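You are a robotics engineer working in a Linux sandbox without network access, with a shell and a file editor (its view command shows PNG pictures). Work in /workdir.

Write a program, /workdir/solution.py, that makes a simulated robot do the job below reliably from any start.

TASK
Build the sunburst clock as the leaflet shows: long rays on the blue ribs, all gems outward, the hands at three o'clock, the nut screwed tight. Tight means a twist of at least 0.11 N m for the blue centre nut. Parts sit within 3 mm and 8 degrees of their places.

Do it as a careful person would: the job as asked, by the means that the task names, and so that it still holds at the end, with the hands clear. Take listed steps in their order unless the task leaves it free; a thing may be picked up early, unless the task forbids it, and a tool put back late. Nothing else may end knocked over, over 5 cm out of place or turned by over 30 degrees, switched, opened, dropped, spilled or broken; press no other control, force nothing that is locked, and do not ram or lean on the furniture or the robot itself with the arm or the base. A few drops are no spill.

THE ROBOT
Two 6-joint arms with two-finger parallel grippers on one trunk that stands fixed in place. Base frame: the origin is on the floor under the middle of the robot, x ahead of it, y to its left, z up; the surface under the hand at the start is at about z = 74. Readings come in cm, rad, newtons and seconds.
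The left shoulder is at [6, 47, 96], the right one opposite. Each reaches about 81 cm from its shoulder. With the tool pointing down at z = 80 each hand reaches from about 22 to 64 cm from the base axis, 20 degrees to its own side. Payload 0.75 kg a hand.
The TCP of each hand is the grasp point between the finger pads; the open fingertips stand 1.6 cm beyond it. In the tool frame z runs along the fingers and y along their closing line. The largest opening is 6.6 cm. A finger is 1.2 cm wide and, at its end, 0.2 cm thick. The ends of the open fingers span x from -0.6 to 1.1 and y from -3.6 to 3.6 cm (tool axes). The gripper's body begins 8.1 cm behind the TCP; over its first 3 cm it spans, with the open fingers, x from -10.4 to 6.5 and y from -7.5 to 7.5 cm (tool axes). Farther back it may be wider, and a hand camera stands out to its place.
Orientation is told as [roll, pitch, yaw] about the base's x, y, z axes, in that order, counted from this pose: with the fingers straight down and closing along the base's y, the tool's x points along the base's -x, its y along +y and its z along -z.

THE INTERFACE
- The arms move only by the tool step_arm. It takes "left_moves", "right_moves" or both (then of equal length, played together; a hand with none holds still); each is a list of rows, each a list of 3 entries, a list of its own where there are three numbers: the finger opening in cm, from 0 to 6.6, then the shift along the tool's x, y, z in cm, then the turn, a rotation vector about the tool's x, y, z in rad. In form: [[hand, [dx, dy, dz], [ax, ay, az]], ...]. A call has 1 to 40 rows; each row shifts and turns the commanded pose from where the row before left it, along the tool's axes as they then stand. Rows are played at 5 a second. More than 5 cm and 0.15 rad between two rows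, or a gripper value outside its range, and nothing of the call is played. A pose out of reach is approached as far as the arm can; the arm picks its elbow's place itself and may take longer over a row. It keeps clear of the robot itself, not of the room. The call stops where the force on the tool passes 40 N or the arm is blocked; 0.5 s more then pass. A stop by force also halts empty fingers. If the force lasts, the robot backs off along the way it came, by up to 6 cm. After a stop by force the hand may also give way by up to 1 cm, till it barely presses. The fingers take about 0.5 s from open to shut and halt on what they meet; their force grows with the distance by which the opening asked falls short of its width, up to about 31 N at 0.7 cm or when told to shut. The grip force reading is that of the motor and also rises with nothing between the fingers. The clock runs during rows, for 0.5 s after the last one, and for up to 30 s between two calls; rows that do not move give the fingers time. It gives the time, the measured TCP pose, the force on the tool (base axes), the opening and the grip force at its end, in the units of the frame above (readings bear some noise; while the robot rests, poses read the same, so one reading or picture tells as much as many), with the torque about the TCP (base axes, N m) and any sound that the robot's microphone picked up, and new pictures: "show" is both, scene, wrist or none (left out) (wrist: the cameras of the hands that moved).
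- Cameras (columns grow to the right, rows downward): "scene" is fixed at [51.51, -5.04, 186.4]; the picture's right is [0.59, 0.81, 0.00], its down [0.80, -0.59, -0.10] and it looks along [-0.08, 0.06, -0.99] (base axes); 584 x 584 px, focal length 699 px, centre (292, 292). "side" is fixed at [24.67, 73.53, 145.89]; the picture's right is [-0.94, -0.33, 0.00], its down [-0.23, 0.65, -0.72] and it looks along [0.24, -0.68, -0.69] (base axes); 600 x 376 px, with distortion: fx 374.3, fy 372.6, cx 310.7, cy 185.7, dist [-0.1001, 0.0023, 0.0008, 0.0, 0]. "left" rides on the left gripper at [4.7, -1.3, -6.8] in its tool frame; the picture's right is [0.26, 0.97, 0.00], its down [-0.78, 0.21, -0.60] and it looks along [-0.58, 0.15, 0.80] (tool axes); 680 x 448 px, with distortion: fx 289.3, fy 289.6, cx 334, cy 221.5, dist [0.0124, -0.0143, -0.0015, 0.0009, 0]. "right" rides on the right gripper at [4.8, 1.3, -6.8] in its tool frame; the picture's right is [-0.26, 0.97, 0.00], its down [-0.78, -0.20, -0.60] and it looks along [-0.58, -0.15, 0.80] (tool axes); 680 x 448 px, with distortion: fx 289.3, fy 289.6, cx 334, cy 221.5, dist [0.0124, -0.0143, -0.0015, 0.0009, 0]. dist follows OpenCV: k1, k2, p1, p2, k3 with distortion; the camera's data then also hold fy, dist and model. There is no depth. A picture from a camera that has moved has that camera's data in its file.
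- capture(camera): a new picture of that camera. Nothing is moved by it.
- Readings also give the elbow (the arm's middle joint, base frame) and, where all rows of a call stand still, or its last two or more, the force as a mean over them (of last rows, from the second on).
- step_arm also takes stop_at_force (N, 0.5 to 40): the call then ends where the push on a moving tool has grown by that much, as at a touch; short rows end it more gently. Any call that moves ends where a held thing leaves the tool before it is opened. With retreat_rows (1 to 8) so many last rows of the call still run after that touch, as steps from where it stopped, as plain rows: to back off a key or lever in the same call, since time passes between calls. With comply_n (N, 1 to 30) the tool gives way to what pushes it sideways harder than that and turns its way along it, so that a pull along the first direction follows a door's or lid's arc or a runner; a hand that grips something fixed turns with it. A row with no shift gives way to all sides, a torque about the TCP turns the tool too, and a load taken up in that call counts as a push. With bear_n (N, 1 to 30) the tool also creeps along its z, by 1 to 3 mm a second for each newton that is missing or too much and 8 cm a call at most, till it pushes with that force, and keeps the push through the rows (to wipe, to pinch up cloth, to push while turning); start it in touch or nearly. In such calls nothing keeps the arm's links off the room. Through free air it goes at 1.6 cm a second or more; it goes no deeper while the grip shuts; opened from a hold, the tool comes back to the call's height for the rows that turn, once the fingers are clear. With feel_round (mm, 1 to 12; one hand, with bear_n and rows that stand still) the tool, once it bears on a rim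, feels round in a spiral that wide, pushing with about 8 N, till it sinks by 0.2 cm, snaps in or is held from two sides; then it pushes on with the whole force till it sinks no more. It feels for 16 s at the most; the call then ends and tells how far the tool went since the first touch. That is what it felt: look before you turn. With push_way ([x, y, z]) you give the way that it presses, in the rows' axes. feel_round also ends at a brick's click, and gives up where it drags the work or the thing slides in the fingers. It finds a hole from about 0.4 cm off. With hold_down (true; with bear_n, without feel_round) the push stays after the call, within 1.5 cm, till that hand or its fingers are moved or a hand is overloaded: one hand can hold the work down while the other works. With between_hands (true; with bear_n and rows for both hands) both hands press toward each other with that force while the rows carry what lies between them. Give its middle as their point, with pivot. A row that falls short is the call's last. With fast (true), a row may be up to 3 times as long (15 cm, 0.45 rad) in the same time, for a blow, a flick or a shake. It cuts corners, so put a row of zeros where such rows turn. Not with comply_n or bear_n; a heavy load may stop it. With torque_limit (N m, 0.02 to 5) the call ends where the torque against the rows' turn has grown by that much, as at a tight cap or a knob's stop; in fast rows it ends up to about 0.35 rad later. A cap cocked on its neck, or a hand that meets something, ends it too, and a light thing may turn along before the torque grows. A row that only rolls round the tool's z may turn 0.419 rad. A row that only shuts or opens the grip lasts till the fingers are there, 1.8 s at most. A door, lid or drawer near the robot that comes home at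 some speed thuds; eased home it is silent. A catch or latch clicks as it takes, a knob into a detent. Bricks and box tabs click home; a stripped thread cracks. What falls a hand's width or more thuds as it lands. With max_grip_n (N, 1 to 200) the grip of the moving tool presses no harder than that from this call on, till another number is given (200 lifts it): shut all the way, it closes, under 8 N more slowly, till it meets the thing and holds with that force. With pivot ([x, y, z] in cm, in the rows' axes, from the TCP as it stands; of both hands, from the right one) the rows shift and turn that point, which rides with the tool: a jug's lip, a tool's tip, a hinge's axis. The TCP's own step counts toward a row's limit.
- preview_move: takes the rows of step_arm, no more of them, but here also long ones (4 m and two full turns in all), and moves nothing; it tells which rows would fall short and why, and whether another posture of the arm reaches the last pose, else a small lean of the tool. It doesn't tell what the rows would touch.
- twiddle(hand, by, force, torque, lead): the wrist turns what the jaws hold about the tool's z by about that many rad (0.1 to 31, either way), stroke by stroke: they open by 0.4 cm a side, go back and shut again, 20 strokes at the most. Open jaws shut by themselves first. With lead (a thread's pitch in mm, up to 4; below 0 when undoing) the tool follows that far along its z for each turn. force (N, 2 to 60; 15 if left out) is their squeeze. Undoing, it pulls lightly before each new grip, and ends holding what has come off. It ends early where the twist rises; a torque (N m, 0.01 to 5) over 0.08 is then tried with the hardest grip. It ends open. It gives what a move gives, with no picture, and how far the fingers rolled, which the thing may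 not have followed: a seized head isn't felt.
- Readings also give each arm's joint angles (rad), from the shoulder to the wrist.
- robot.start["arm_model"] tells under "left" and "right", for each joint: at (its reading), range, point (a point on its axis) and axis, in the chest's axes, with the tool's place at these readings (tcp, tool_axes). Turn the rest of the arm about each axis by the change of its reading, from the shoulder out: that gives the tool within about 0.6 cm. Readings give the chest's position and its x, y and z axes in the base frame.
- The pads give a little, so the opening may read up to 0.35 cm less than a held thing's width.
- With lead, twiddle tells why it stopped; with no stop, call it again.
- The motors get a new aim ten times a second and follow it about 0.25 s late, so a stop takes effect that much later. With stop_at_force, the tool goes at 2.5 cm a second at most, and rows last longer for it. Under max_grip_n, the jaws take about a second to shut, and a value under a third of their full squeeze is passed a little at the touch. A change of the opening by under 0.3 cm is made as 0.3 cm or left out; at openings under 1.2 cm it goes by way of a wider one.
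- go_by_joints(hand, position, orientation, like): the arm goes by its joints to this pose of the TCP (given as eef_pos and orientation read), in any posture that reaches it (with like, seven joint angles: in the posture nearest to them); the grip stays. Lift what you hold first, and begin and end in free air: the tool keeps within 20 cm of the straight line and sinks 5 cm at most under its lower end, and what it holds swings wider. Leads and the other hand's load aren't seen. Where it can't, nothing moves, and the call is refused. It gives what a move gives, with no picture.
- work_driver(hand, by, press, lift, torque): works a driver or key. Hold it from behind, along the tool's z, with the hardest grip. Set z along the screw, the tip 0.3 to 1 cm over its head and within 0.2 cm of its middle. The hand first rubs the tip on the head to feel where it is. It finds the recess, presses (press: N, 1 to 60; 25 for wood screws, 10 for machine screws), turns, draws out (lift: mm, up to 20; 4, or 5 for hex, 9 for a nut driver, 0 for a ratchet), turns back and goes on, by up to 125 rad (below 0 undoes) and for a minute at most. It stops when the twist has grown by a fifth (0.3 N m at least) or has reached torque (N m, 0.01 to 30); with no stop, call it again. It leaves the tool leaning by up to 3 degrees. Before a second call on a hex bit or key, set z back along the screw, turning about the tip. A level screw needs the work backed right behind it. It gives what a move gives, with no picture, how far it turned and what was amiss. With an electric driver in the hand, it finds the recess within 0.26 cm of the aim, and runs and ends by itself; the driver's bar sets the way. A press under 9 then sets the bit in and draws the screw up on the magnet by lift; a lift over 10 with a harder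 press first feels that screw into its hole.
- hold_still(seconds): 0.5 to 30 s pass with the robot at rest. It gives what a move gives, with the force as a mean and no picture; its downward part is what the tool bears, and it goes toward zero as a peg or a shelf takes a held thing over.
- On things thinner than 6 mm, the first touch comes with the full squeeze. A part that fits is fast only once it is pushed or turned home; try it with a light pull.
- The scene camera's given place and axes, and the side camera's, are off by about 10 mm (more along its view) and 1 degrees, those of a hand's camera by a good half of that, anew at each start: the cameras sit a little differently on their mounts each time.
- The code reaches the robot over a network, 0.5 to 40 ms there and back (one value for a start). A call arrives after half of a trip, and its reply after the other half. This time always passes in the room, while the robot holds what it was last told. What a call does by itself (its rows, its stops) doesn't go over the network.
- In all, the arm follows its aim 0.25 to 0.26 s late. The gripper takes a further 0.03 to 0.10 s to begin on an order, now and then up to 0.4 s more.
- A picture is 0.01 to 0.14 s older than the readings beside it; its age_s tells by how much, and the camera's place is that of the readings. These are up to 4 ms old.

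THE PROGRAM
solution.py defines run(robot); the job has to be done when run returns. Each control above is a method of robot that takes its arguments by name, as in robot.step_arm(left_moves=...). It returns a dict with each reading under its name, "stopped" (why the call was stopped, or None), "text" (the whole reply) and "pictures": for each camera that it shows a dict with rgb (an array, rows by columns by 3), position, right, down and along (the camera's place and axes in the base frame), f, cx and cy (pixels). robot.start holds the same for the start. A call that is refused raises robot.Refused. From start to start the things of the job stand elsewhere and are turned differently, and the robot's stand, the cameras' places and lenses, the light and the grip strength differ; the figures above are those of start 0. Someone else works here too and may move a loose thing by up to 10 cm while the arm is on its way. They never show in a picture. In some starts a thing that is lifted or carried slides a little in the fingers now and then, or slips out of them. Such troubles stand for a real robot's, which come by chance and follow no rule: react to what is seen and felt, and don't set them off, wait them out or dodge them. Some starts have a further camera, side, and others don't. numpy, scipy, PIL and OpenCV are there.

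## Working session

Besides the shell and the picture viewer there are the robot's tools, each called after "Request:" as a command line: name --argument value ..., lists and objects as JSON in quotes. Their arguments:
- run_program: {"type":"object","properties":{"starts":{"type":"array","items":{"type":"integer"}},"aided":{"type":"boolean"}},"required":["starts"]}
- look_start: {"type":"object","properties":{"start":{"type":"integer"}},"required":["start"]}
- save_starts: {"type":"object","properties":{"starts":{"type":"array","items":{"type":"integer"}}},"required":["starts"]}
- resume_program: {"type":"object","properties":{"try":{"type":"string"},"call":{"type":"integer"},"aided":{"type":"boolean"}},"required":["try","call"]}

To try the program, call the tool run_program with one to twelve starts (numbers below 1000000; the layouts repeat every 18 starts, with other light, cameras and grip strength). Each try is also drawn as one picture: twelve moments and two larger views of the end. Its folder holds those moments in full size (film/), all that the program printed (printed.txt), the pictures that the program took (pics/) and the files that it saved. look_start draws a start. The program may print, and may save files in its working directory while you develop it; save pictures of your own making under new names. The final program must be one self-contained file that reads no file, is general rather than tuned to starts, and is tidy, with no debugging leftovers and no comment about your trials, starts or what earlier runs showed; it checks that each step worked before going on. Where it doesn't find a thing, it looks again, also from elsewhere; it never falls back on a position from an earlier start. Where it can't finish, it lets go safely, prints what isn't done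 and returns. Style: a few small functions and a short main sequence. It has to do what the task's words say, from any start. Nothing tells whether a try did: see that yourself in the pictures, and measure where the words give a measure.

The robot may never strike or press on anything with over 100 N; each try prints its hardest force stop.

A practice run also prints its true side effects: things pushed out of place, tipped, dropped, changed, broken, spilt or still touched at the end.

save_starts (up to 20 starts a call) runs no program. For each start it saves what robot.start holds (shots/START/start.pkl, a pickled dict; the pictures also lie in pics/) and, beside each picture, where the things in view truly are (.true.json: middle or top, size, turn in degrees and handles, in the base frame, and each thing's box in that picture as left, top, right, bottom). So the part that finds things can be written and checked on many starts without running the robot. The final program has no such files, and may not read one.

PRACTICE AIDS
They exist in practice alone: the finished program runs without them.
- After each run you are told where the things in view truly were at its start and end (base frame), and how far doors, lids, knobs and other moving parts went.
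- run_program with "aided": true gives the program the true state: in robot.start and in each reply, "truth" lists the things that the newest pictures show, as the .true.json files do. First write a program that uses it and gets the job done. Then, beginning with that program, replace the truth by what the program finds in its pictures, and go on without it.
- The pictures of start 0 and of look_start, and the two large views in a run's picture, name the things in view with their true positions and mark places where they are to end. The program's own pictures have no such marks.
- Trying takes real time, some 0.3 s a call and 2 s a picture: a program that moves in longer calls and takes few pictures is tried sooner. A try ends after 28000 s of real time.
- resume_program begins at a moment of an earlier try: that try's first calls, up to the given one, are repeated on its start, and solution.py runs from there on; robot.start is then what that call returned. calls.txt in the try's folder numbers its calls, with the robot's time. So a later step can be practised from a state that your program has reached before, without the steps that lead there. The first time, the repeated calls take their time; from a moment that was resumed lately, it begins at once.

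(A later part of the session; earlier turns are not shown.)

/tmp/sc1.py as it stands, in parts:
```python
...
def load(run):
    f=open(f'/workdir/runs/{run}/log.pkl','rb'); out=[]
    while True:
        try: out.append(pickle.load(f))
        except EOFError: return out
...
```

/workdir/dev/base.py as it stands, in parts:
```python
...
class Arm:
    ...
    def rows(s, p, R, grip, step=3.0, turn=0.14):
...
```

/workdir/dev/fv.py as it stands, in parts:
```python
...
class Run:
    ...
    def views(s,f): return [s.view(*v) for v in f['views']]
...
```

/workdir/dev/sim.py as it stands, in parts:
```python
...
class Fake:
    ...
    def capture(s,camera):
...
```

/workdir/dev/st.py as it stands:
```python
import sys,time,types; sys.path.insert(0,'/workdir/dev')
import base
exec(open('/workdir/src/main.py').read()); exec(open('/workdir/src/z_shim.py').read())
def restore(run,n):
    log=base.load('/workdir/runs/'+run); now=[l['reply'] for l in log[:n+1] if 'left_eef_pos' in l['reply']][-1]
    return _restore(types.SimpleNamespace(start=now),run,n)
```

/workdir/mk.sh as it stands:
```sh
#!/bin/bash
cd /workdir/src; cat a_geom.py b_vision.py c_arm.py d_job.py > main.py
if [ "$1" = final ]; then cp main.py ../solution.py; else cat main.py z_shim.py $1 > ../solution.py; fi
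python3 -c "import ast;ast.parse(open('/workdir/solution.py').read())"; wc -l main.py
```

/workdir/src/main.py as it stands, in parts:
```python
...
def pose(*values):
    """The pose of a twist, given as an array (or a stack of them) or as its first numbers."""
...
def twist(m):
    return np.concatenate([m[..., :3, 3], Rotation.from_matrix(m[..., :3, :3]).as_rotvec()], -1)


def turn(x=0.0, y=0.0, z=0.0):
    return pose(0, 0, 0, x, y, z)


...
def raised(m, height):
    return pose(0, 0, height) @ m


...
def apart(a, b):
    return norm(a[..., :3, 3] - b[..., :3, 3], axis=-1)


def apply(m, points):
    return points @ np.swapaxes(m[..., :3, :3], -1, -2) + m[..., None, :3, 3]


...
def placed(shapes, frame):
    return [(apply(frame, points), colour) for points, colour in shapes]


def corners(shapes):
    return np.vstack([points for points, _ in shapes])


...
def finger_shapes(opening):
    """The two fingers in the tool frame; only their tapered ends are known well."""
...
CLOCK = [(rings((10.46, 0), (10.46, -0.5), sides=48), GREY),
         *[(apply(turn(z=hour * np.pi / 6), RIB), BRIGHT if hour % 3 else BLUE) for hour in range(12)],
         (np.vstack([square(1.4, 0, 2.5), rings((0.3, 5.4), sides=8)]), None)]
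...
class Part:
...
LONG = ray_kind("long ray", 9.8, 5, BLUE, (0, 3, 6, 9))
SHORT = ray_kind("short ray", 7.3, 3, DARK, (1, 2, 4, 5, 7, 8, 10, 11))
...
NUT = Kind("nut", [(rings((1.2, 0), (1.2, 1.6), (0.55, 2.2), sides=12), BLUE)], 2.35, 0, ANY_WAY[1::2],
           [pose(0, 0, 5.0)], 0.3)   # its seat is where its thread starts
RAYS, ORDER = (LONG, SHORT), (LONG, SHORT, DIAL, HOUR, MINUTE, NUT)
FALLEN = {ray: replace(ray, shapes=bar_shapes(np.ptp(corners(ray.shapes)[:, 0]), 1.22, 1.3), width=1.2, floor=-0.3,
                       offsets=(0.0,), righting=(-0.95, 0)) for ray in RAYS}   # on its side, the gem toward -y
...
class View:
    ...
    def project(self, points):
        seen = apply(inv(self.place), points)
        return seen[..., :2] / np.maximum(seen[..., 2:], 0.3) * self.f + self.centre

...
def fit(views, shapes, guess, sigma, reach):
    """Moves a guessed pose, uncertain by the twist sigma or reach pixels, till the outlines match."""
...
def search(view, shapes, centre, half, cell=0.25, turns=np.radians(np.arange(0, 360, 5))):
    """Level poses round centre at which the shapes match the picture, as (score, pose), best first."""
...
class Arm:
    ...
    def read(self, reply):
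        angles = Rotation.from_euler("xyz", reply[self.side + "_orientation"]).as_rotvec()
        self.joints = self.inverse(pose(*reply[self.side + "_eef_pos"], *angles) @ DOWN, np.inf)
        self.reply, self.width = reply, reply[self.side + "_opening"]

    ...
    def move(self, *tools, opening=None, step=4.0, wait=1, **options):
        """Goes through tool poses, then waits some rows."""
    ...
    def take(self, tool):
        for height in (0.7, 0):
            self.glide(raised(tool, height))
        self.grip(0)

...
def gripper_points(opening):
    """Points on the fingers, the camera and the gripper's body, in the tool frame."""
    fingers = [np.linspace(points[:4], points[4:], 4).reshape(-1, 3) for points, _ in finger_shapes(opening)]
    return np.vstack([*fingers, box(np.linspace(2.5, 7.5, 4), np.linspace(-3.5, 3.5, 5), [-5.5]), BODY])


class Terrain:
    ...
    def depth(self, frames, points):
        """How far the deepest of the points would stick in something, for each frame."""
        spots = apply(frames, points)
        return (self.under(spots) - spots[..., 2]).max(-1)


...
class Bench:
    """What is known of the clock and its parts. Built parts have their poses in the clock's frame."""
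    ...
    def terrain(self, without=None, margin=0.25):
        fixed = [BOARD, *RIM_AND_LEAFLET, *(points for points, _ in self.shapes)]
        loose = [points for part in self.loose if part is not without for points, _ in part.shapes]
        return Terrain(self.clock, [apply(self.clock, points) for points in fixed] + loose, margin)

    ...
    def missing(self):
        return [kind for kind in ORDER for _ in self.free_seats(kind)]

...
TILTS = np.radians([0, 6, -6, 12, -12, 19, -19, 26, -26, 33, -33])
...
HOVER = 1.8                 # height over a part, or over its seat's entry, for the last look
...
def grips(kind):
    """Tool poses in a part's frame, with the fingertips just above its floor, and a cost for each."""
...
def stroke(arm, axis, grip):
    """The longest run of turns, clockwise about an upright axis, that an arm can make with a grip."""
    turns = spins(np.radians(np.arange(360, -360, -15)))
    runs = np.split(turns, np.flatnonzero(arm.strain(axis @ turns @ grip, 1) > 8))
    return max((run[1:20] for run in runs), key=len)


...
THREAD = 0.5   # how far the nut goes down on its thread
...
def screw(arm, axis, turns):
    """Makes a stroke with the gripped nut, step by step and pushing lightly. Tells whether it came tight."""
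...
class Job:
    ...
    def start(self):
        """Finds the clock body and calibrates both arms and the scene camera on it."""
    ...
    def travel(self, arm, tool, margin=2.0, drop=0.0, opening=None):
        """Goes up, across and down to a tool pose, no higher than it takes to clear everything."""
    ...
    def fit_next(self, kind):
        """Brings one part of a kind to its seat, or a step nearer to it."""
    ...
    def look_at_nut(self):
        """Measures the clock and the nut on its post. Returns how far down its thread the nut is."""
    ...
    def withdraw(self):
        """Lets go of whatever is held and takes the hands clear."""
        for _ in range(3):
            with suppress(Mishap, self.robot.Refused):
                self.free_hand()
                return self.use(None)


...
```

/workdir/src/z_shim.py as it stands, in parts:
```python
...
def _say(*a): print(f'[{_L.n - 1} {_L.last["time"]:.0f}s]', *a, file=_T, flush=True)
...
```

```bash
cd /workdir/dev; python3 -c "
import json,glob
d=json.load(open(sorted(glob.glob('/workdir/shots/8/pics/*scene*.true.json'))[0])); print(d.keys()); print([t for t in d['things'] if 'hour' in t['name']]); print(d['things'][0])"
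cat > /tmp/a1.py <<'EOF'
import sys; sys.path.insert(0,'/workdir/dev')
from fv import *
K=[*ORDER,*FALLEN.values()]
for run in sys.argv[1:]:
    r=Run(run); print(run)
    for f in r.fits:
        if f['by']!='fit_next': continue
        st=[s for s in r.recs if s['what']=='state' and s['n']<f['n']][-1]
        kind=[k for k in ORDER if k.name==f['name']][0]
        seat=min(kind.seats,key=lambda s:apart(st['clock']@s,f['guess'])); clock=f['guess']@inv(seat)
        shapes=CLOCK+[sh for k,m in st['built'] for sh in placed(K[k].shapes,m)]
        v=r.views(f)[0]
        c=fit([v],shapes+[(p,None) for p,_ in placed(kind.shapes,seat)],clock,(0.2,0.2,0.1,0.003,0.003,0.015),8)
        g=fit([v],kind.shapes,c.pose@seat,(0.3,0.3,0.15,0.03,0.08,0.08),10)
        t=fit([v],kind.shapes,c.pose@seat,(0.04,0.04,0.03,0.005,0.005,0.01),2)
        e=inv(c.pose@seat)@g.pose; P=corners(kind.shapes); d=apply(e,P)-P
        px=norm(v.project(apply(g.pose,P))-v.project(apply(c.pose@seat,P)),axis=1)*norm(g.pose[:3,3]-v.place[:3,3])/v.f
        tw=twist(e); tw[3:]=np.degrees(tw[3:])
        print(f['n'],kind.name[:5],'clock %.2f'%c.support,np.round(twist(inv(clock)@c.pose)[:3],2),'rel',np.round(tw,2),'up %.2f max %.2f img %.2f'%(d[:,2].max(),norm(d,axis=1).max(),px.max()),'sc %.0f %.0f'%(g.score,t.score),'sup %.2f %.2f'%(g.support,t.support))
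EOF
python3 -c "import numpy as np; np.set_printoptions(suppress=True,linewidth=200); import sys; sys.argv=['a','019_start32','019_start21','019_start18']; exec(open('/tmp/a1.py').read())"
```

```text
dict_keys(['time_s', 'things'])
[{'name': 'hour hand', 'centre': [54.7, -41.3, 75.0], 'size': [2.2, 4.7, 0.9], 'yaw': 141.0, 'tilt': 21, 'foot_top_z': [73.7, 76.3], 'box': [495, 331, 508, 353]}]
{'name': 'long ray', 'centre': [49.6, 38.9, 75.8], 'size': [1.3, 9.8, 1.5], 'yaw': -69.0, 'tilt': 0, 'foot_top_z': [75.0, 76.5], 'box': [133, 208, 143, 252]}
019_start32
65 long  clock 0.79 [ 0.04  0.06 -0.01] rel [-0.03  0.12 -0.27  0.07  3.14  1.  ] up 0.00 max 0.58 img 0.52 sc 455 430 sup 1.00 0.98
95 long  clock 0.83 [0.02 0.   0.04] rel [ 0.05  0.02 -0.17  0.12  3.39  0.34] up 0.12 max 0.47 img 0.29 sc 375 357 sup 1.00 1.00
126 long  clock 0.52 [ 0.01  0.05 -0.05] rel [-0.05  0.05 -0.18  0.9  -0.03  0.6 ] up -0.16 max 0.22 img 0.18 sc 461 450 sup 0.95 1.00
157 long  clock 0.91 [ 0.    0.05 -0.04] rel [-0.01 -0.02 -0.05  0.03 -0.04 -0.53] up -0.05 max 0.08 img 0.11 sc 177 169 sup 0.81 0.80
177 short clock 0.80 [0.06 0.01 0.04] rel [-0.01 -0.02 -0.12  0.16 -0.57 -0.23] up -0.08 max 0.16 img 0.08 sc 320 314 sup 1.00 1.00
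193 short clock 0.85 [ 0.   -0.04 -0.02] rel [-0.05  0.02  0.03 -0.33 -2.08  0.16] up 0.16 max 0.18 img 0.16 sc 450 437 sup 0.97 0.96
208 short clock 0.91 [-0.01 -0.03  0.03] rel [ 0.01 -0.03 -0.04 -0.34 -0.36 -0.2 ] up -0.01 max 0.07 img 0.04 sc 322 323 sup 0.95 0.96
224 short clock 0.71 [-0.02 -0.02  0.01] rel [ 0.03 -0.01 -0.11 -0.44 -1.85 -0.24] up 0.01 max 0.24 img 0.07 sc 281 275 sup 0.98 0.98
274 short clock 0.90 [0.04 0.02 0.05] rel [-0.02 -0.01 -0.03 -0.53  0.56  0.14] up 0.02 max 0.07 img 0.06 sc 161 161 sup 0.86 0.86
304 short clock 0.80 [-0.01 -0.    0.08] rel [-0.04 -0.05  0.02 -0.38  0.25 -0.69] up 0.04 max 0.11 img 0.09 sc 195 189 sup 0.85 0.85
334 short clock 0.77 [ 0.01 -0.02  0.02] rel [ 0.38  0.01  0.15 -0.11  6.44  1.39] up 0.56 max 0.74 img 1.02 sc 208 162 sup 0.99 0.80
356 short clock 0.94 [-0.01 -0.03  0.02] rel [-0.02 -0.04 -0.11  0.01 -1.84  0.04] up 0.00 max 0.24 img 0.09 sc 324 312 sup 1.00 0.99
381 dial clock 0.95 [ 0.01  0.05 -0.04] rel [ 0.03 -0.03  0.45 -1.23 -2.96  0.43] up 0.78 max 0.78 img 0.40 sc 208 77 sup 0.84 0.18
424 short clock 0.65 [ 0.09 -0.03 -0.03] rel [ 0.   -0.    0.11 -0.5  -2.96 -0.18] up 0.30 max 0.31 img 0.12 sc 339 319 sup 0.99 0.90
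019_start21
50 long  clock 0.63 [-0.04  0.04  0.03] rel [ 0.14 -0.06 -0.13 -0.26  1.54 -0.12] up 0.00 max 0.32 img 0.23 sc 449 410 sup 0.87 0.88
66 long  clock 0.54 [ 0.04 -0.04 -0.03] rel [ 0.05  0.02  0.   -0.82  1.38 -0.32] up 0.13 max 0.15 img 0.14 sc 442 437 sup 0.93 0.99
114 long  clock 0.42 [ 0.06  0.11 -0.06] rel [ 0.05 -0.05 -0.03 -0.26 -0.87 -0.53] up 0.05 max 0.12 img 0.15 sc 466 456 sup 0.90 0.95
150 long  clock 0.85 [-0.07  0.05  0.04] rel [ 0.06 -0.06 -0.1  -0.39  4.07 -0.21] up 0.25 max 0.47 img 0.25 sc 415 389 sup 0.92 0.92
175 short clock 0.78 [ 0.01  0.08 -0.11] rel [-0.    0.02 -0.05 -0.38  0.37  0.38] up -0.02 max 0.09 img 0.06 sc 299 296 sup 0.99 0.99
191 short clock 0.84 [ 0.03  0.05 -0.06] rel [-0.01 -0.02 -0.03 -0.4  -0.12 -0.34] up -0.02 max 0.06 img 0.05 sc 307 307 sup 1.00 1.00
207 short clock 0.87 [-0.02  0.   -0.07] rel [-0.07 -0.04  0.   -0.33  0.22 -0.02] up 0.02 max 0.08 img 0.09 sc 318 313 sup 1.00 1.00
243 short clock 0.85 [-0.    0.02 -0.02] rel [ 0.03 -0.03 -0.   -0.2   0.36 -0.12] up 0.02 max 0.05 img 0.05 sc 207 205 sup 0.89 0.89
259 short clock 0.81 [-0.01 -0.   -0.03] rel [-0.02 -0.01  0.06  0.34 -1.68 -0.44] up 0.17 max 0.18 img 0.14 sc 502 493 sup 1.00 1.00
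292 short clock 0.82 [ 0.1   0.06 -0.09] rel [-0.    0.02 -0.05  0.47 -2.67 -0.38] up 0.12 max 0.24 img 0.08 sc 299 297 sup 1.00 0.99
345 short clock 0.60 [ 0.04 -0.08 -0.02] rel [ 0.01 -0.   -0.04  0.16 -1.25  0.18] up 0.04 max 0.13 img 0.04 sc 383 382 sup 1.00 0.99
019_start18
49 long  clock 0.62 [ 0.05 -0.06  0.03] rel [ 0.1  -0.1  -0.01 -0.2   2.57 -0.09] up 0.21 max 0.28 img 0.27 sc 432 395 sup 0.84 0.98
64 long  clock 0.84 [-0.01  0.01 -0.06] rel [ 0.07  0.01  0.04 -0.81  2.07  0.69] up 0.22 max 0.25 img 0.17 sc 399 385 sup 0.88 0.98
93 long  clock 0.91 [-0.04  0.02 -0.09] rel [ 0.19 -0.04 -0.1   0.49  1.69 -1.17] up 0.05 max 0.36 img 0.43 sc 286 272 sup 0.87 0.88
113 long  clock 0.87 [0.01 0.02 0.03] rel [ 0.05  0.04 -0.04  0.14  4.08 -0.09] up 0.31 max 0.40 img 0.28 sc 419 392 sup 0.97 0.99
131 short clock 0.84 [ 0.05 -0.01  0.  ] rel [-0.05  0.03  0.    0.13 -1.69 -0.17] up 0.11 max 0.14 img 0.14 sc 442 435 sup 1.00 1.00
147 short clock 0.95 [-0.    0.03 -0.04] rel [-0.09 -0.58 -0.01 -0.46 -2.29  4.38] up 0.14 max 0.88 img 1.08 sc 31 -29 sup 0.25 0.06
177 short clock 0.92 [ 0.    0.01 -0.03] rel [-0.   -0.02 -0.02  0.39 -0.42 -1.05] up 0.01 max 0.09 img 0.08 sc 161 158 sup 0.83 0.81
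194 short clock 0.74 [ 0.03  0.04 -0.03] rel [-0.03  0.02 -0.1   0.33 -0.78  0.05] up -0.05 max 0.16 img 0.08 sc 348 341 sup 1.00 1.00
214 short clock 0.90 [0.1  0.01 0.06] rel [ 0.02 -0.05 -0.04 -0.33 -1.   -0.17] up 0.03 max 0.12 img 0.08 sc 342 339 sup 1.00 1.00
231 short clock 0.76 [-0.02  0.05  0.  ] rel [-0.02  0.    0.08 -0.04 -2.46  0.17] up 0.24 max 0.24 img 0.12 sc 433 421 sup 0.97 0.97
247 short clock 0.76 [-0.04  0.03 -0.06] rel [ 0.04  0.02 -0.07 -0.58 -0.26  0.59] up -0.05 max 0.11 img 0.07 sc 308 303 sup 0.98 0.97
263 short clock 0.93 [-0.07 -0.01 -0.06] rel [-0.02 -0.02 -0.   -0.38 -0.53 -0.24] up 0.04 max 0.05 img 0.04 sc 321 320 sup 0.97 0.95
287 short clock 0.83 [ 0.02  0.   -0.05] rel [ 0.02 -0.01 -0.02  0.15 -0.31  0.01] up 0.00 max 0.05 img 0.03 sc 212 213 sup 0.97 0.98
310 dial clock 0.93 [-0.01  0.08 -0.06] rel [ 0.29 -0.03 -0.01  0.33  7.8  -2.55] up 0.80 max 0.94 img 0.84 sc 154 145 sup 0.62 0.60
331 hour  clock 0.84 [0.04 0.08 0.01] rel [ 0.06 -0.03 -0.07  0.02  2.04 -0.02] up -0.03 max 0.21 img 0.11 sc 56 54 sup 0.74 0.69
350 minut clock 0.86 [ 0.    0.05 -0.03] rel [ 0.02 -0.   -0.01  0.1   0.94 -0.12] up 0.00 max 0.11 img 0.05 sc 142 140 sup 0.93 0.93
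373 nut clock 0.81 [ 0.01 -0.1   0.  ] rel [ 0.01  0.05  0.02 -0.26 -0.37  1.27] up 0.02 max 0.08 img 0.08 sc 89 87 sup 0.91 0.88
```

```bash
cd /workdir; awk '{n=substr($1,2)+0} n>=300 && n<=345' runs/019_start21/trace.txt | grep -v "gem_sh\|fit measure\|check_rays" | cut -c1-160 | tail -32; cd dev; python3 fv.py 2 1 680 448 019_start21 336 345
```

```text
[306 728s] route short ray [ 35.24 -30.83  75.5 ] right grip [-1.46  0.    1.05] tilt 33 to [3.93 6.8 ] None
[308 738s]    located short ray [ 34.68 -30.91  75.49   0.17   0.03  -7.74] tilt 0
[308 738s] route short ray [ 34.68 -30.91  75.49] right grip [-1.46  0.    1.05] tilt 33 to [3.93 6.8 ] None
[309 741s] !! step_arm None ["right hand out of reach, approached as far as the arm can: row 4 (row 4: the arm would meet the robot's body; short by 2.2 cm and 
[309 741s]    rebase [-0.97 -0.3   1.82  0.06  0.28  0.03]
[309 741s] MISHAP a pose is out of reach
[310 742s]    grip 3.7 3.7 [ 32.99 -31.05  80.3 ]
[326 774s] parts 10 built nut(50.0,30.7,25) minute hand(48.2,-38.6,0) dial(55.0,-20.3,95) hour hand(62.5,-35.3,-105) short ray(43.2,36.2,125) short ray(60.5,-30
[326 774s] NEXT short ray
[326 774s] route short ray [43.24 36.17 75.5 ] left grip [-3.46  0.    1.05] tilt 33 to [ 6.8  -3.93] None
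[328 787s]    located short ray [ 43.11  36.    75.49  -0.04   0.19 122.16] tilt 0
[328 787s] route short ray [43.11 36.   75.49] left grip [-3.46  0.    1.05] tilt 33 to [ 6.8  -3.93] None
[330 791s]    located short ray [ 43.11  36.03  75.48   0.15  -0.27 122.22] tilt 0
[331 793s]       glide left [44.96 33.1  77.22] err mm [-0.74  0.12  0.87] deg [-0.22  0.12 -0.08] lag [0.61 1.09 3.83] F [0.7, -0.4, 1.9]
[332 794s]       glide left [44.96 33.1  76.52] err mm [-2.79  1.84 -1.23] deg [0.58 0.36 0.07] lag [-2.19  2.92  2.61] F [-8.0, 3.7, 4.0]
[333 795s]    grip 0 1.22 [44.68 33.22 76.39]
[335 802s]       fit look_at_held held 1 sup 1.00 sc 416 at [53.83 -4.42 80.52] moved [ 0.09  0.02 -0.06 -0.16 -2.98  0.08]
[335 802s]       fit look_at_held held 1 sup 1.00 sc 421 at [53.84 -4.41 80.56] moved [ 0.11  0.01 -0.1   0.1  -3.65  0.45]
[335 802s]       fit follow_clock clock 1 sup 0.80 sc 1299 at [49.64 -1.35 77.02] moved [ 0.14  0.22 -0.    0.23  0.12  0.19]
[336 804s]       glide left [53.63 -3.6  80.22] err mm [ 1.43  3.42 -3.47] deg [0.22 0.49 0.04] lag [-4.15  3.12 -2.44] F [12.2, -16.0, -4.1]
[337 806s]       glide left [53.63 -3.6  79.62] err mm [-0.55  0.99  1.27] deg [0.2  0.13 0.05] lag [-4.67  4.11 -1.21] F [-9.0, 11.8, 1.9]
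[338 809s]       stage goal 0.40 err mm [6.81 0.16] h 0.87 F [8.7, -12.7, -2.5]
[339 812s]       stage goal 0.07 err mm [3.43 1.83] h 0.35 F [7.3, -10.0, -0.8]
[340 815s]       stage goal -0.40 err mm [4.04 1.98] h 0.37 F [-15.3, 17.9, 10.8]
[341 818s]       stage goal -0.40 err mm [6.26 0.04] h 0.48 F [11.5, -14.2, -1.3]
[342 821s]       stage goal -0.32 err mm [0.61 0.82] h 0.08 F [6.3, -8.9, -3.6]
[342 821s]    lower 0.08 span 58.4
[343 828s]    grip 2.3 1.94 [53.59 -3.69 78.74]
[345 829s]       fit fit_next short ray 1 sup 1.00 sc 383 at [56.48 -5.34 77.55] moved [ 0.07 -0.08 -0.05 -0.28 -0.78 -0.14]
[345 829s] BUILT short ray 11
[345 829s] NEXT short ray
[345 829s] route short ray [ 60.49 -30.58  75.5 ] right grip [-1.04  0.    1.23] tilt 6 to [3.93 6.8 ] [ 41.74 -16.41  75.5    0.     0.     0.4 ]Traceback (most recent call last):
  File "/workdir/dev/fv.py", line 25, in <module>
    if a.isdigit(): F=[max([f for f in r.fits if f['n']==int(a)],key=lambda f:f['score'])]
                       ~~~^^^^^^^^^^^^^^^^^^^^^^^^^^^^^^^^^^^^^^^^^^^^^^^^^^^^^^^^^^^^^^^
ValueError: max() iterable argument is empty
```

```bash
cd /workdir/dev; cat > /tmp/c1.py <<'EOF'
from st import *
b=Bench(pose(0,0,0))
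for seat in LONG.seats: b.built.append(Part(LONG,seat))
for seat in SHORT.seats[1:]: b.built.append(Part(SHORT,seat))
seat=SHORT.seats[0]; P,own=grips(SHORT)
i=0
for heading in SHORT.headings:
  for off in SHORT.offsets:
    row=[]
    for tilt in TILTS:
        T=seat@P[i]; i+=1
        d=b.terrain().depth(T[None],gripper_points(2.6))[0]
        # true lateral room: largest opening without touching
        pts=lambda o:np.vstack([np.linspace(np.linspace(p[0],p[2],8),np.linspace(p[4],p[6],8),30).reshape(-1,3) for p,_ in finger_shapes(o)[:2]]+[np.linspace(np.linspace(p[1],p[3],8),np.linspace(p[5],p[7],8),30).reshape(-1,3) for p,_ in finger_shapes(o)[:2]])
        def hit(o):
            for n in (LONG.seats[0],SHORT.seats[1] if False else turn(z=np.pi/3)@pose(7.85,0,.58)):
                q=apply(inv(n)@T,pts(o)); L=4.9 if n is LONG.seats[0] else 3.65
                if ((abs(q[:,0])<L)&(abs(q[:,1])<.65)&(abs(q[:,2])<.6)).any(): return True
        room=next((o for o in np.arange(1.3,6,.1) if hit(o)),6)
        row.append('%d:%.1f/%.1f'%(round(np.degrees(tilt)),max(d,0),room))
    print(round(heading),off,' '.join(row))
EOF
python3 /tmp/c1.py 2>&1 || (cp /tmp/c1.py c1.py; python3 c1.py; rm c1.py)
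```

```text
Traceback (most recent call last):
  File "/tmp/c1.py", line 1, in <module>
    from st import *
ModuleNotFoundError: No module named 'st'
0 -2.5 0:0.0/2.8 6:0.0/2.9 -6:0.0/2.7 12:0.8/3.1 -12:0.0/2.6 19:0.6/3.3 -19:0.1/2.4 26:0.5/3.4 -26:0.3/2.2 33:0.4/3.5 -33:0.2/2.0
0 -1.5 0:0.0/3.9 6:0.0/4.1 -6:0.0/3.8 12:0.0/4.3 -12:0.0/3.8 19:0.0/4.4 -19:0.1/3.6 26:0.0/4.5 -26:0.3/3.3 33:0.8/4.7 -33:1.1/3.1
0 -0.5 0:0.0/5.1 6:0.0/5.3 -6:0.0/5.0 12:0.0/5.4 -12:0.0/4.9 19:0.0/5.6 -19:0.1/4.7 26:0.9/5.7 -26:1.0/4.5 33:2.5/5.8 -33:2.0/4.3
0 0.5 0:0.0/6.0 6:0.0/6.0 -6:0.0/6.0 12:0.0/6.0 -12:0.0/6.0 19:0.0/6.0 -19:0.7/5.9 26:2.6/6.0 -26:1.7/5.7 33:4.2/6.0 -33:2.0/5.4
3 -2.5 0:0.0/2.6 6:0.0/2.5 -6:0.0/2.9 12:0.0/2.3 -12:0.0/3.1 19:0.1/2.3 -19:0.6/3.3 26:0.2/1.8 -26:0.5/3.4 33:0.3/1.6 -33:0.4/3.5
3 -1.5 0:0.0/3.8 6:0.0/3.7 -6:0.0/4.1 12:0.0/3.5 -12:0.0/4.3 19:0.1/3.4 -19:0.0/4.4 26:0.2/3.0 -26:0.0/4.6 33:0.3/2.6 -33:0.0/4.6
3 -0.5 0:0.0/4.9 6:0.0/4.9 -6:0.0/5.2 12:0.0/4.6 -12:0.0/5.4 19:0.0/4.6 -19:0.0/5.6 26:0.0/4.2 -26:0.0/5.7 33:0.0/3.7 -33:0.0/5.8
3 0.5 0:0.0/6.0 6:0.0/6.0 -6:0.0/6.0 12:0.0/5.8 -12:0.0/6.0 19:0.0/5.7 -19:0.0/6.0 26:0.0/5.3 -26:0.0/6.0 33:0.0/4.9 -33:0.0/6.0
```

```bash
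cd /workdir/dev; python3 fv.py 3 1.3 340 300 019_start32 327 334 019_start18 147; grep -h "look_at_held" ../runs/019*/trace.txt | awk '{if(NR%2){a=$9;s=$7; m=$0} else print $1,s,a,"|",$7,$9, ($9*0.9>=a?"SLID " $0:"")}' | sed 's/fit look_at_held held 1.*moved//' | awk '$3<120 || /SLID/' | cut -c1-140
```

```text
(no output)
```

View /workdir/pics/m.png

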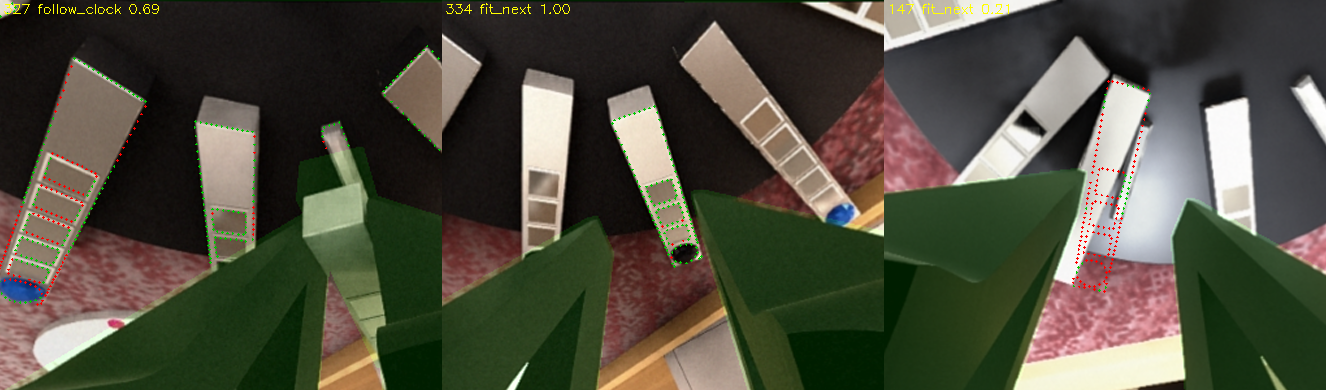

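```bash
cd /workdir/dev; cat > /tmp/h1.py <<'EOF'
import re,glob
for f in sorted(glob.glob('/workdir/runs/019*/trace.txt')):
    L=open(f).read().split('\n'); rows=[(i,l) for i,l in enumerate(L) if 'look_at_held held' in l]
    for (i,a),(j,b) in zip(rows[::2],rows[1::2]):
        g=lambda l:re.search(r'\[(\d+).*sup (\S+) sc (\S+).*moved (.*)',l).groups()
        A,B=g(a),g(b)
        low=next((l.split('lower')[1] for l in L[j:j+30] if '   lower' in l),'')
        nst=sum('stage' in l for l in L[j:j+next((k for k,l in enumerate(L[j:j+30]) if '   lower' in l),0)])
        kind=[l for l in L[:i] if 'NEXT' in l][-1].split('NEXT')[1]
        if float(A[2])<=0.9*float(B[2]) or float(A[2])<100 or nst>3 and 'ray' in kind: print(f[-12:-10],A[0],kind,A[1],A[2],A[3],'|',B[1],B[2],'SLID '+B[3] if float(A[2])<=0.9*float(B[2]) else '',low[:6],nst)
EOF
python3 /tmp/h1.py
```

```text
18 103  long ray 0.97 249 [ 0.05 -0.02 -0.22  0.25 -2.64  0.37] | 0.97 253   0.18  5
18 122  short ray 0.72 398 [ 0.12  0.01 -0.06  0.06 -0.15  0.03] | 0.72 399   0.02  4
18 141  short ray 0.60 101 [-0.21 -0.02  0.03 -0.1   0.45 -0.51] | 0.62 113 SLID [-0.46  0.14  0.57 -0.1  -4.59  1.32]  0.24  1
18 204  short ray 0.58 248 [ 0.07 -0.02 -0.25  0.07 -1.58 -0.66] | 0.60 261   0.15  5
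18 272  short ray 0.85 251 [ 0.01 -0.01  0.02  0.01  2.25  0.14] | 0.84 253   0.65  5
18 320  hour hand 0.51 76 [-0.08  0.01 -0.07  0.32  0.19  1.6 ] | 0.53 84   -0.12 6
18 360  nut 0.85 62 [-0.03  0.   -0.07  0.03  0.3  -0.16] | 0.90 63   0.19  1
21 88  long ray 0.54 171 [ 0.14  0.01  0.16  0.29  0.52 -0.26] | 0.56 174   0.60  5
21 97  long ray 0.65 190 [ 0.14 -0.    0.16 -0.12 -1.34 -0.17] | 0.63 197   0.63  5
21 140  long ray 0.70 448 [ 0.18 -0.01 -0.07  0.14 -7.17 -0.17] | 0.71 463   0.11  5
21 159  short ray 0.73 160 [ 0.04  0.03 -0.02 -0.01  2.74  0.55] | 0.78 165   0.45  5
21 224  short ray 0.62 189 [ 0.01  0.   -0.21  0.11  2.1  -0.57] | 0.65 222 SLID [ 0.35 -0.01 -0.63 -0.17  5.51 -0.37]  0.49  7
21 283  short ray 0.94 370 [-0.07 -0.02  0.1   0.12  0.75  0.41] | 0.94 372   0.25  4
21 335  short ray 1.00 416 [ 0.09  0.02 -0.06 -0.16 -2.98  0.08] | 1.00 421   0.08  5
25 47  long ray 0.70 336 [-0.18  0.03  0.08 -0.08  0.54 -0.25] | 0.72 348   0.49  5
25 56  long ray 0.73 340 [-0.2   0.03  0.13  0.02  0.25 -0.24] | 0.72 347   -0.15 4
25 103  long ray 0.81 106 [-0.14  0.   -0.02 -0.12 -1.2   0.85] | 0.69 112   0.52  5
25 112  long ray 0.87 125 [-0.23 -0.    0.03  0.05 -1.14  0.9 ] | 0.58 124   0.38  5
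25 121  long ray 0.89 128 [-0.18  0.01 -0.01 -0.08 -1.77  0.45] | 0.60 118   0.47  5
26 74  long ray 0.95 250 [ 0.2   0.02  0.01 -0.24 -4.23  0.3 ] | 0.94 256   0.07  5
26 142  short ray 0.66 70 [-0.19 -0.04  0.   -0.04 -0.98 -1.08] | 0.69 76   0.23  1
26 157  short ray 0.74 348 [ 0.07 -0.03 -0.08 -0.24  2.38 -1.13] | 0.74 352   0.15  4
26 176  short ray 0.76 198 [-0.06  0.04 -0.04  0.08  2.18  0.68] | 0.81 200   0.57  5
26 246  short ray 0.69 43 [ 0.4  -0.03 -0.01 -0.06 -5.03  0.89] | 0.48 35   0
26 305  hour hand 0.44 58 [ 0.17 -0.02 -0.11 -0.1  -1.91 -0.54] | 0.52 69 SLID [ 0.18 -0.1  -0.22 -4.96 -0.69 -3.03]  0.19  11
26 352  nut 0.75 40 [ 0.02  0.01 -0.09  0.14 -0.58 -0.03] | 0.82 42   0.02  1
30 58  long ray 0.70 461 [-0.08  0.09  0.   -0.07 -2.49  0.03] | 0.73 471   -0.20 4
30 140  short ray 0.94 112 [-0.01  0.05  0.06 -0.05 -0.85  0.21] | 0.97 113   0.02  5
30 322  minute hand 0.92 65 [-0.04 -0.01 -0.07  0.32 -1.71 -1.02] | 1.00 69   -0.09 3
30 340  nut 0.97 53 [ 0.02  0.03 -0.02 -0.14 -0.31 -0.29] | 0.97 52   0.16  1
32 55  long ray 0.90 414 [ 0.   -0.08  0.05  0.33 -0.34  0.71] | 0.86 416   -0.20 5
32 150  long ray 0.82 89 [-0.01  0.   -0.12 -0.11 -0.67 -0.33] | 0.73 79   0.05  2
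32 167  short ray 0.98 107 [-0.02 -0.03  0.03 -0.09  1.93 -0.17] | 0.98 111   -0.01 5
32 202  short ray 0.81 78 [ 0.16 -0.01 -0.03 -0.12 -1.03 -0.36] | 0.82 83   0.09  1
32 247  short ray 0.54 40 [-0.07 -0.02  0.01 -0.12  2.32  0.45] | 0.64 28   0.52  5
32 256  short ray 0.62 42 [-0.01 -0.01 -0.   -0.06  1.23  0.51] | 0.68 30   0.52  5
32 265  short ray 0.68 44 [ 0.02 -0.01 -0.02 -0.19  0.62  0.4 ] | 0.70 31   -0.07 4
32 297  short ray 0.52 21 [ 0.06 -0.04  0.   -0.15  0.68  0.35] | 0.55 19   0.06  2
32 327  short ray 0.58 16 [-0.05 -0.01 -0.03 -0.18  2.01  0.44] | 0.63 33 SLID [ 0.38  0.12  0.29  0.48 -4.53  1.54]  0.12  2
32 403  short ray 0.34 68 [ 0.08 -0.02  0.04  0.39  0.58 -1.48] | 0.41 81 SLID [ 0.01 -0.06  0.21  2.71 18.82  3.  ]  0
```

```bash
cd /workdir; cat /tmp/x_hub3.py; grep -l "left the tool" runs/*/trace.txt; cat > /tmp/x_nut5.py <<'EOF'
def _run(robot):
    global ORDER, TIGHT
    bare = any(t['name'] == 'blue centre nut' and abs(t['centre'][1] - 25.5) < 0.3 for t in robot.start['truth'])
    job = Job(robot); job.start()
    Bench.free_seats0 = Bench.free_seats
    Bench.free_seats = lambda s, k: [] if k in RAYS or bare and k is not NUT else s.free_seats0(k)
    Bench.check_rays = lambda s, v: None
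    while job.bench.missing(): job.fit_next(job.bench.missing()[0])
    def axis(): return raised(job.bench.clock @ NUT.seats[0], -THREAD / 2)
    arms = sorted(job.arms, key=lambda arm: arm is not job.active)
    arm, grip = max(product(arms, grips(NUT)[0][:7]), key=lambda choice: len(stroke(choice[0], axis(), choice[1])))
    turns = stroke(arm, axis(), grip)
    def say(tag):
        r = robot.capture(camera=arm.side); T = {t['name']: t for t in r['truth']}
        g = lambda n: (T[n]['yaw'], T[n]['centre'][2]) if n in T else None
        _say('EXP', tag, 'tool %.0f aim %.0f' % (np.degrees(arm.joints[5]), np.degrees(arm.aim[5])), 'T %.2f' % arm.torque, 'w', arm.width, 'nut', g('blue centre nut'), 'min', g('minute hand'), 'hour', g('hour hand'), 'dial', g('clock dial'))
    TIGHT = 0.1
    for _ in range(12):
        job.travel(arm, raised(axis() @ turns[0] @ grip, HOVER + THREAD), margin=0.5, opening=NUT.width + 1.2)
        job.look_at_nut(); say('look'); arm.take(axis() @ turns[0] @ grip)
        done = screw(arm, axis(), turns); say('end'); arm.grip(NUT.width + 1.2)
        if done: break
    for limit in (0.2, 0.3, 0.4):
        job.travel(arm, raised(axis() @ turns[2] @ grip, HOVER + THREAD), margin=0.5, opening=NUT.width + 1.2)
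        job.look_at_nut(); say('look'); arm.take(axis() @ turns[2] @ grip); say('grip')
        push, g = pose(*(arm.aimed - arm.tool)[:3, 3]), inv(axis() @ turns[2]) @ arm.tool
        at = lambda a: raised(push, -0.3) @ axis() @ turns[2] @ turn(z=-np.radians(a)) @ g
        for a in range(8, 130, 8):
            arm.move(at(a)); say('fwd')
            if arm.torque > limit: break
        if limit > 0.25:
            for b in range(4, 29, 4): arm.move(at(a - b)); say('back')
        arm.grip(NUT.width + 1.2); say('open')
    job.withdraw()
EOF
./mk.sh /tmp/x_nut5.py
```

```text
Bench.missing = lambda self: [kind for kind in ORDER[2:] for _ in self.free_seats(kind)]
runs/009_start17/trace.txt
runs/013_start7/trace.txt
runs/018_start0/trace.txt
runs/018_start12/trace.txt
runs/018_start14/trace.txt
runs/018_start3/trace.txt
runs/018_start8/trace.txt
1092 main.py
```

Request:
run_program --starts '[0,17]' --aided true

```text
start 0: the program ran to its end; ended at 387 s after 322 calls; force stops 0; side effects: none; picture: runs/021_start0/film.png
truly, at the start (base frame, cm): long ray middle [46.2, 37.0, 75.8], turned -25.0 degrees; short ray middle [38.8, -34.0, 75.8], turned -179.0 degrees; short ray middle [28.7, -31.2, 75.8], turned -2.0 degrees; long ray middle [53.8, 28.5, 75.8], turned -91.0 degrees; short ray middle [33.3, -23.9, 75.8], turned -99.0 degrees; short ray middle [31.1, -18.0, 75.8], turned -92.0 degrees; long ray middle [53.8, 23.5, 75.8], turned -90.0 degrees; short ray middle [37.3, 40.6, 75.8], turned 51.0 degrees; short ray middle [36.4, 27.1, 75.8], turned -44.0 degrees; long ray middle [46.6, 14.0, 75.8], turned 76.0 degrees; short ray middle [27.7, 25.0, 75.8], turned -180.0 degrees; short ray middle [31.1, 21.5, 75.8],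 turned 2.0 degrees; clock dial middle [52.3, -27.2, 75.7], turned -84.0 degrees; hour hand middle [46.1, -43.3, 75.4], turned 123.0 degrees; minute hand middle [44.2, -38.5, 75.4], turned -90.0 degrees; blue centre nut middle [43.5, 25.5, 76.1], turned -90.0 degrees
truly, at the end (base frame, cm): long ray middle [46.2, 37.0, 75.8], turned -25.0 degrees; short ray middle [38.8, -34.1, 75.8], turned -179.0 degrees; short ray middle [28.7, -31.2, 75.8], turned -2.0 degrees; long ray middle [53.8, 28.5, 75.8], turned -91.0 degrees; short ray middle [33.3, -23.9, 75.8], turned -99.0 degrees; short ray middle [31.1, -18.0, 75.8], turned -92.0 degrees; long ray middle [53.8, 23.5, 75.8], turned -90.0 degrees; short ray middle [37.3, 40.6, 75.8], turned 51.0 degrees; short ray middle [36.4, 27.0, 75.8], turned -44.0 degrees; long ray middle [46.6, 14.0, 75.8], turned 76.0 degrees; short ray middle [27.7, 24.9, 75.8], turned -180.0 degrees; short ray middle [31.1, 21.5, 75.8], turned 2.0 degrees; clock dial middle [52.3, -27.2, 75.7], turned -84.0 degrees; hour hand middle [46.1, -43.3, 75.4], turned 123.0 degrees; minute hand middle [44.1, -38.5, 75.4], turned -90.0 degrees; blue centre nut middle [43.5, -1.4, 82.9], turned -17.0 degrees
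cpu 24 sim 387.4 calls 323

start 17: the program crashed; ended at 246 s after 103 calls; force stops 0; side effects: sc back is still touched; picture: runs/021_start17/film.png
truly, at the start (base frame, cm): long ray middle [50.6, 40.0, 75.8], turned -33.0 degrees; short ray middle [29.6, -38.1, 75.8], turned 142.0 degrees; short ray middle [34.6, -31.4, 75.8], turned -88.0 degrees; long ray middle [53.8, 28.5, 75.8], turned -91.0 degrees; short ray middle [37.9, -22.9, 75.8], turned 42.0 degrees; short ray middle [29.1, -19.9, 75.8], turned -143.0 degrees; long ray middle [53.8, 23.5, 75.8], turned -90.0 degrees; short ray middle [31.2, 40.8, 75.8], turned 155.0 degrees; short ray middle [28.4, 30.7, 75.8], turned -28.0 degrees; long ray middle [53.7, 16.2, 75.8], turned -1.0 degrees; short ray middle [38.1, 26.7, 75.8], turned -41.0 degrees; short ray middle [39.8, 18.6, 75.8], turned 89.0 degrees; clock dial middle [53.2, -24.7, 75.7], turned -169.0 degrees; hour hand middle [51.4, -45.5, 75.4], turned -169.0 degrees; minute hand middle [44.2, -38.5, 75.4], turned -90.0 degrees; blue centre nut middle [44.3, 30.4, 76.1], turned 147.0 degrees
truly, at the end (base frame, cm): long ray middle [50.7, 40.0, 75.8], turned -33.0 degrees; short ray middle [29.6, -38.1, 75.8], turned 142.0 degrees; short ray middle [34.6, -31.5, 75.8], turned -88.0 degrees; long ray middle [53.8, 28.5, 75.8], turned -91.0 degrees; short ray middle [37.9, -22.9, 75.8], turned 42.0 degrees; short ray middle [29.1, -19.9, 75.8], turned -143.0 degrees; long ray middle [53.8, 23.5, 75.8], turned -90.0 degrees; short ray middle [31.2, 40.8, 75.8], turned 155.0 degrees; short ray middle [28.4, 30.7, 75.8], turned -28.0 degrees; long ray middle [53.7, 16.2, 75.8], turned -1.0 degrees; short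 ray middle [38.1, 26.7, 75.8], turned -41.0 degrees; short ray middle [39.8, 18.6, 75.8], turned 89.0 degrees; clock dial middle [43.6, -1.5, 78.4], turned -91.0 degrees; hour hand middle [51.4, -45.5, 75.4], turned -169.0 degrees; minute hand middle [44.2, -38.5, 75.4], turned -90.0 degrees; blue centre nut middle [44.3, 30.4, 76.1], turned 147.0 degrees
Traceback (most recent call last):
  File "solution.py", line 1186, in run
    try: _run(_L)
         ~~~~^^^^
  File "solution.py", line 1196, in _run
    while job.bench.missing(): job.fit_next(job.bench.missing()[0])
                               ~~~~~~~~~~~~^^^^^^^^^^^^^^^^^^^^^^^^
  File "solution.py", line 1123, in new
    r = old(*a, **k)
  File "solution.py", line 1001, in fit_next
    way = self.pick(part, seat)
  File "solution.py", line 929, in pick
    self.check_grip()
    ~~~~~~~~~~~~~~~^^
  File "solution.py", line 934, in check_grip
    raise Mishap(f"the {self.held.kind.name} is not in the hand")
<run_path>.Mishap: the dial is not in the hand
```

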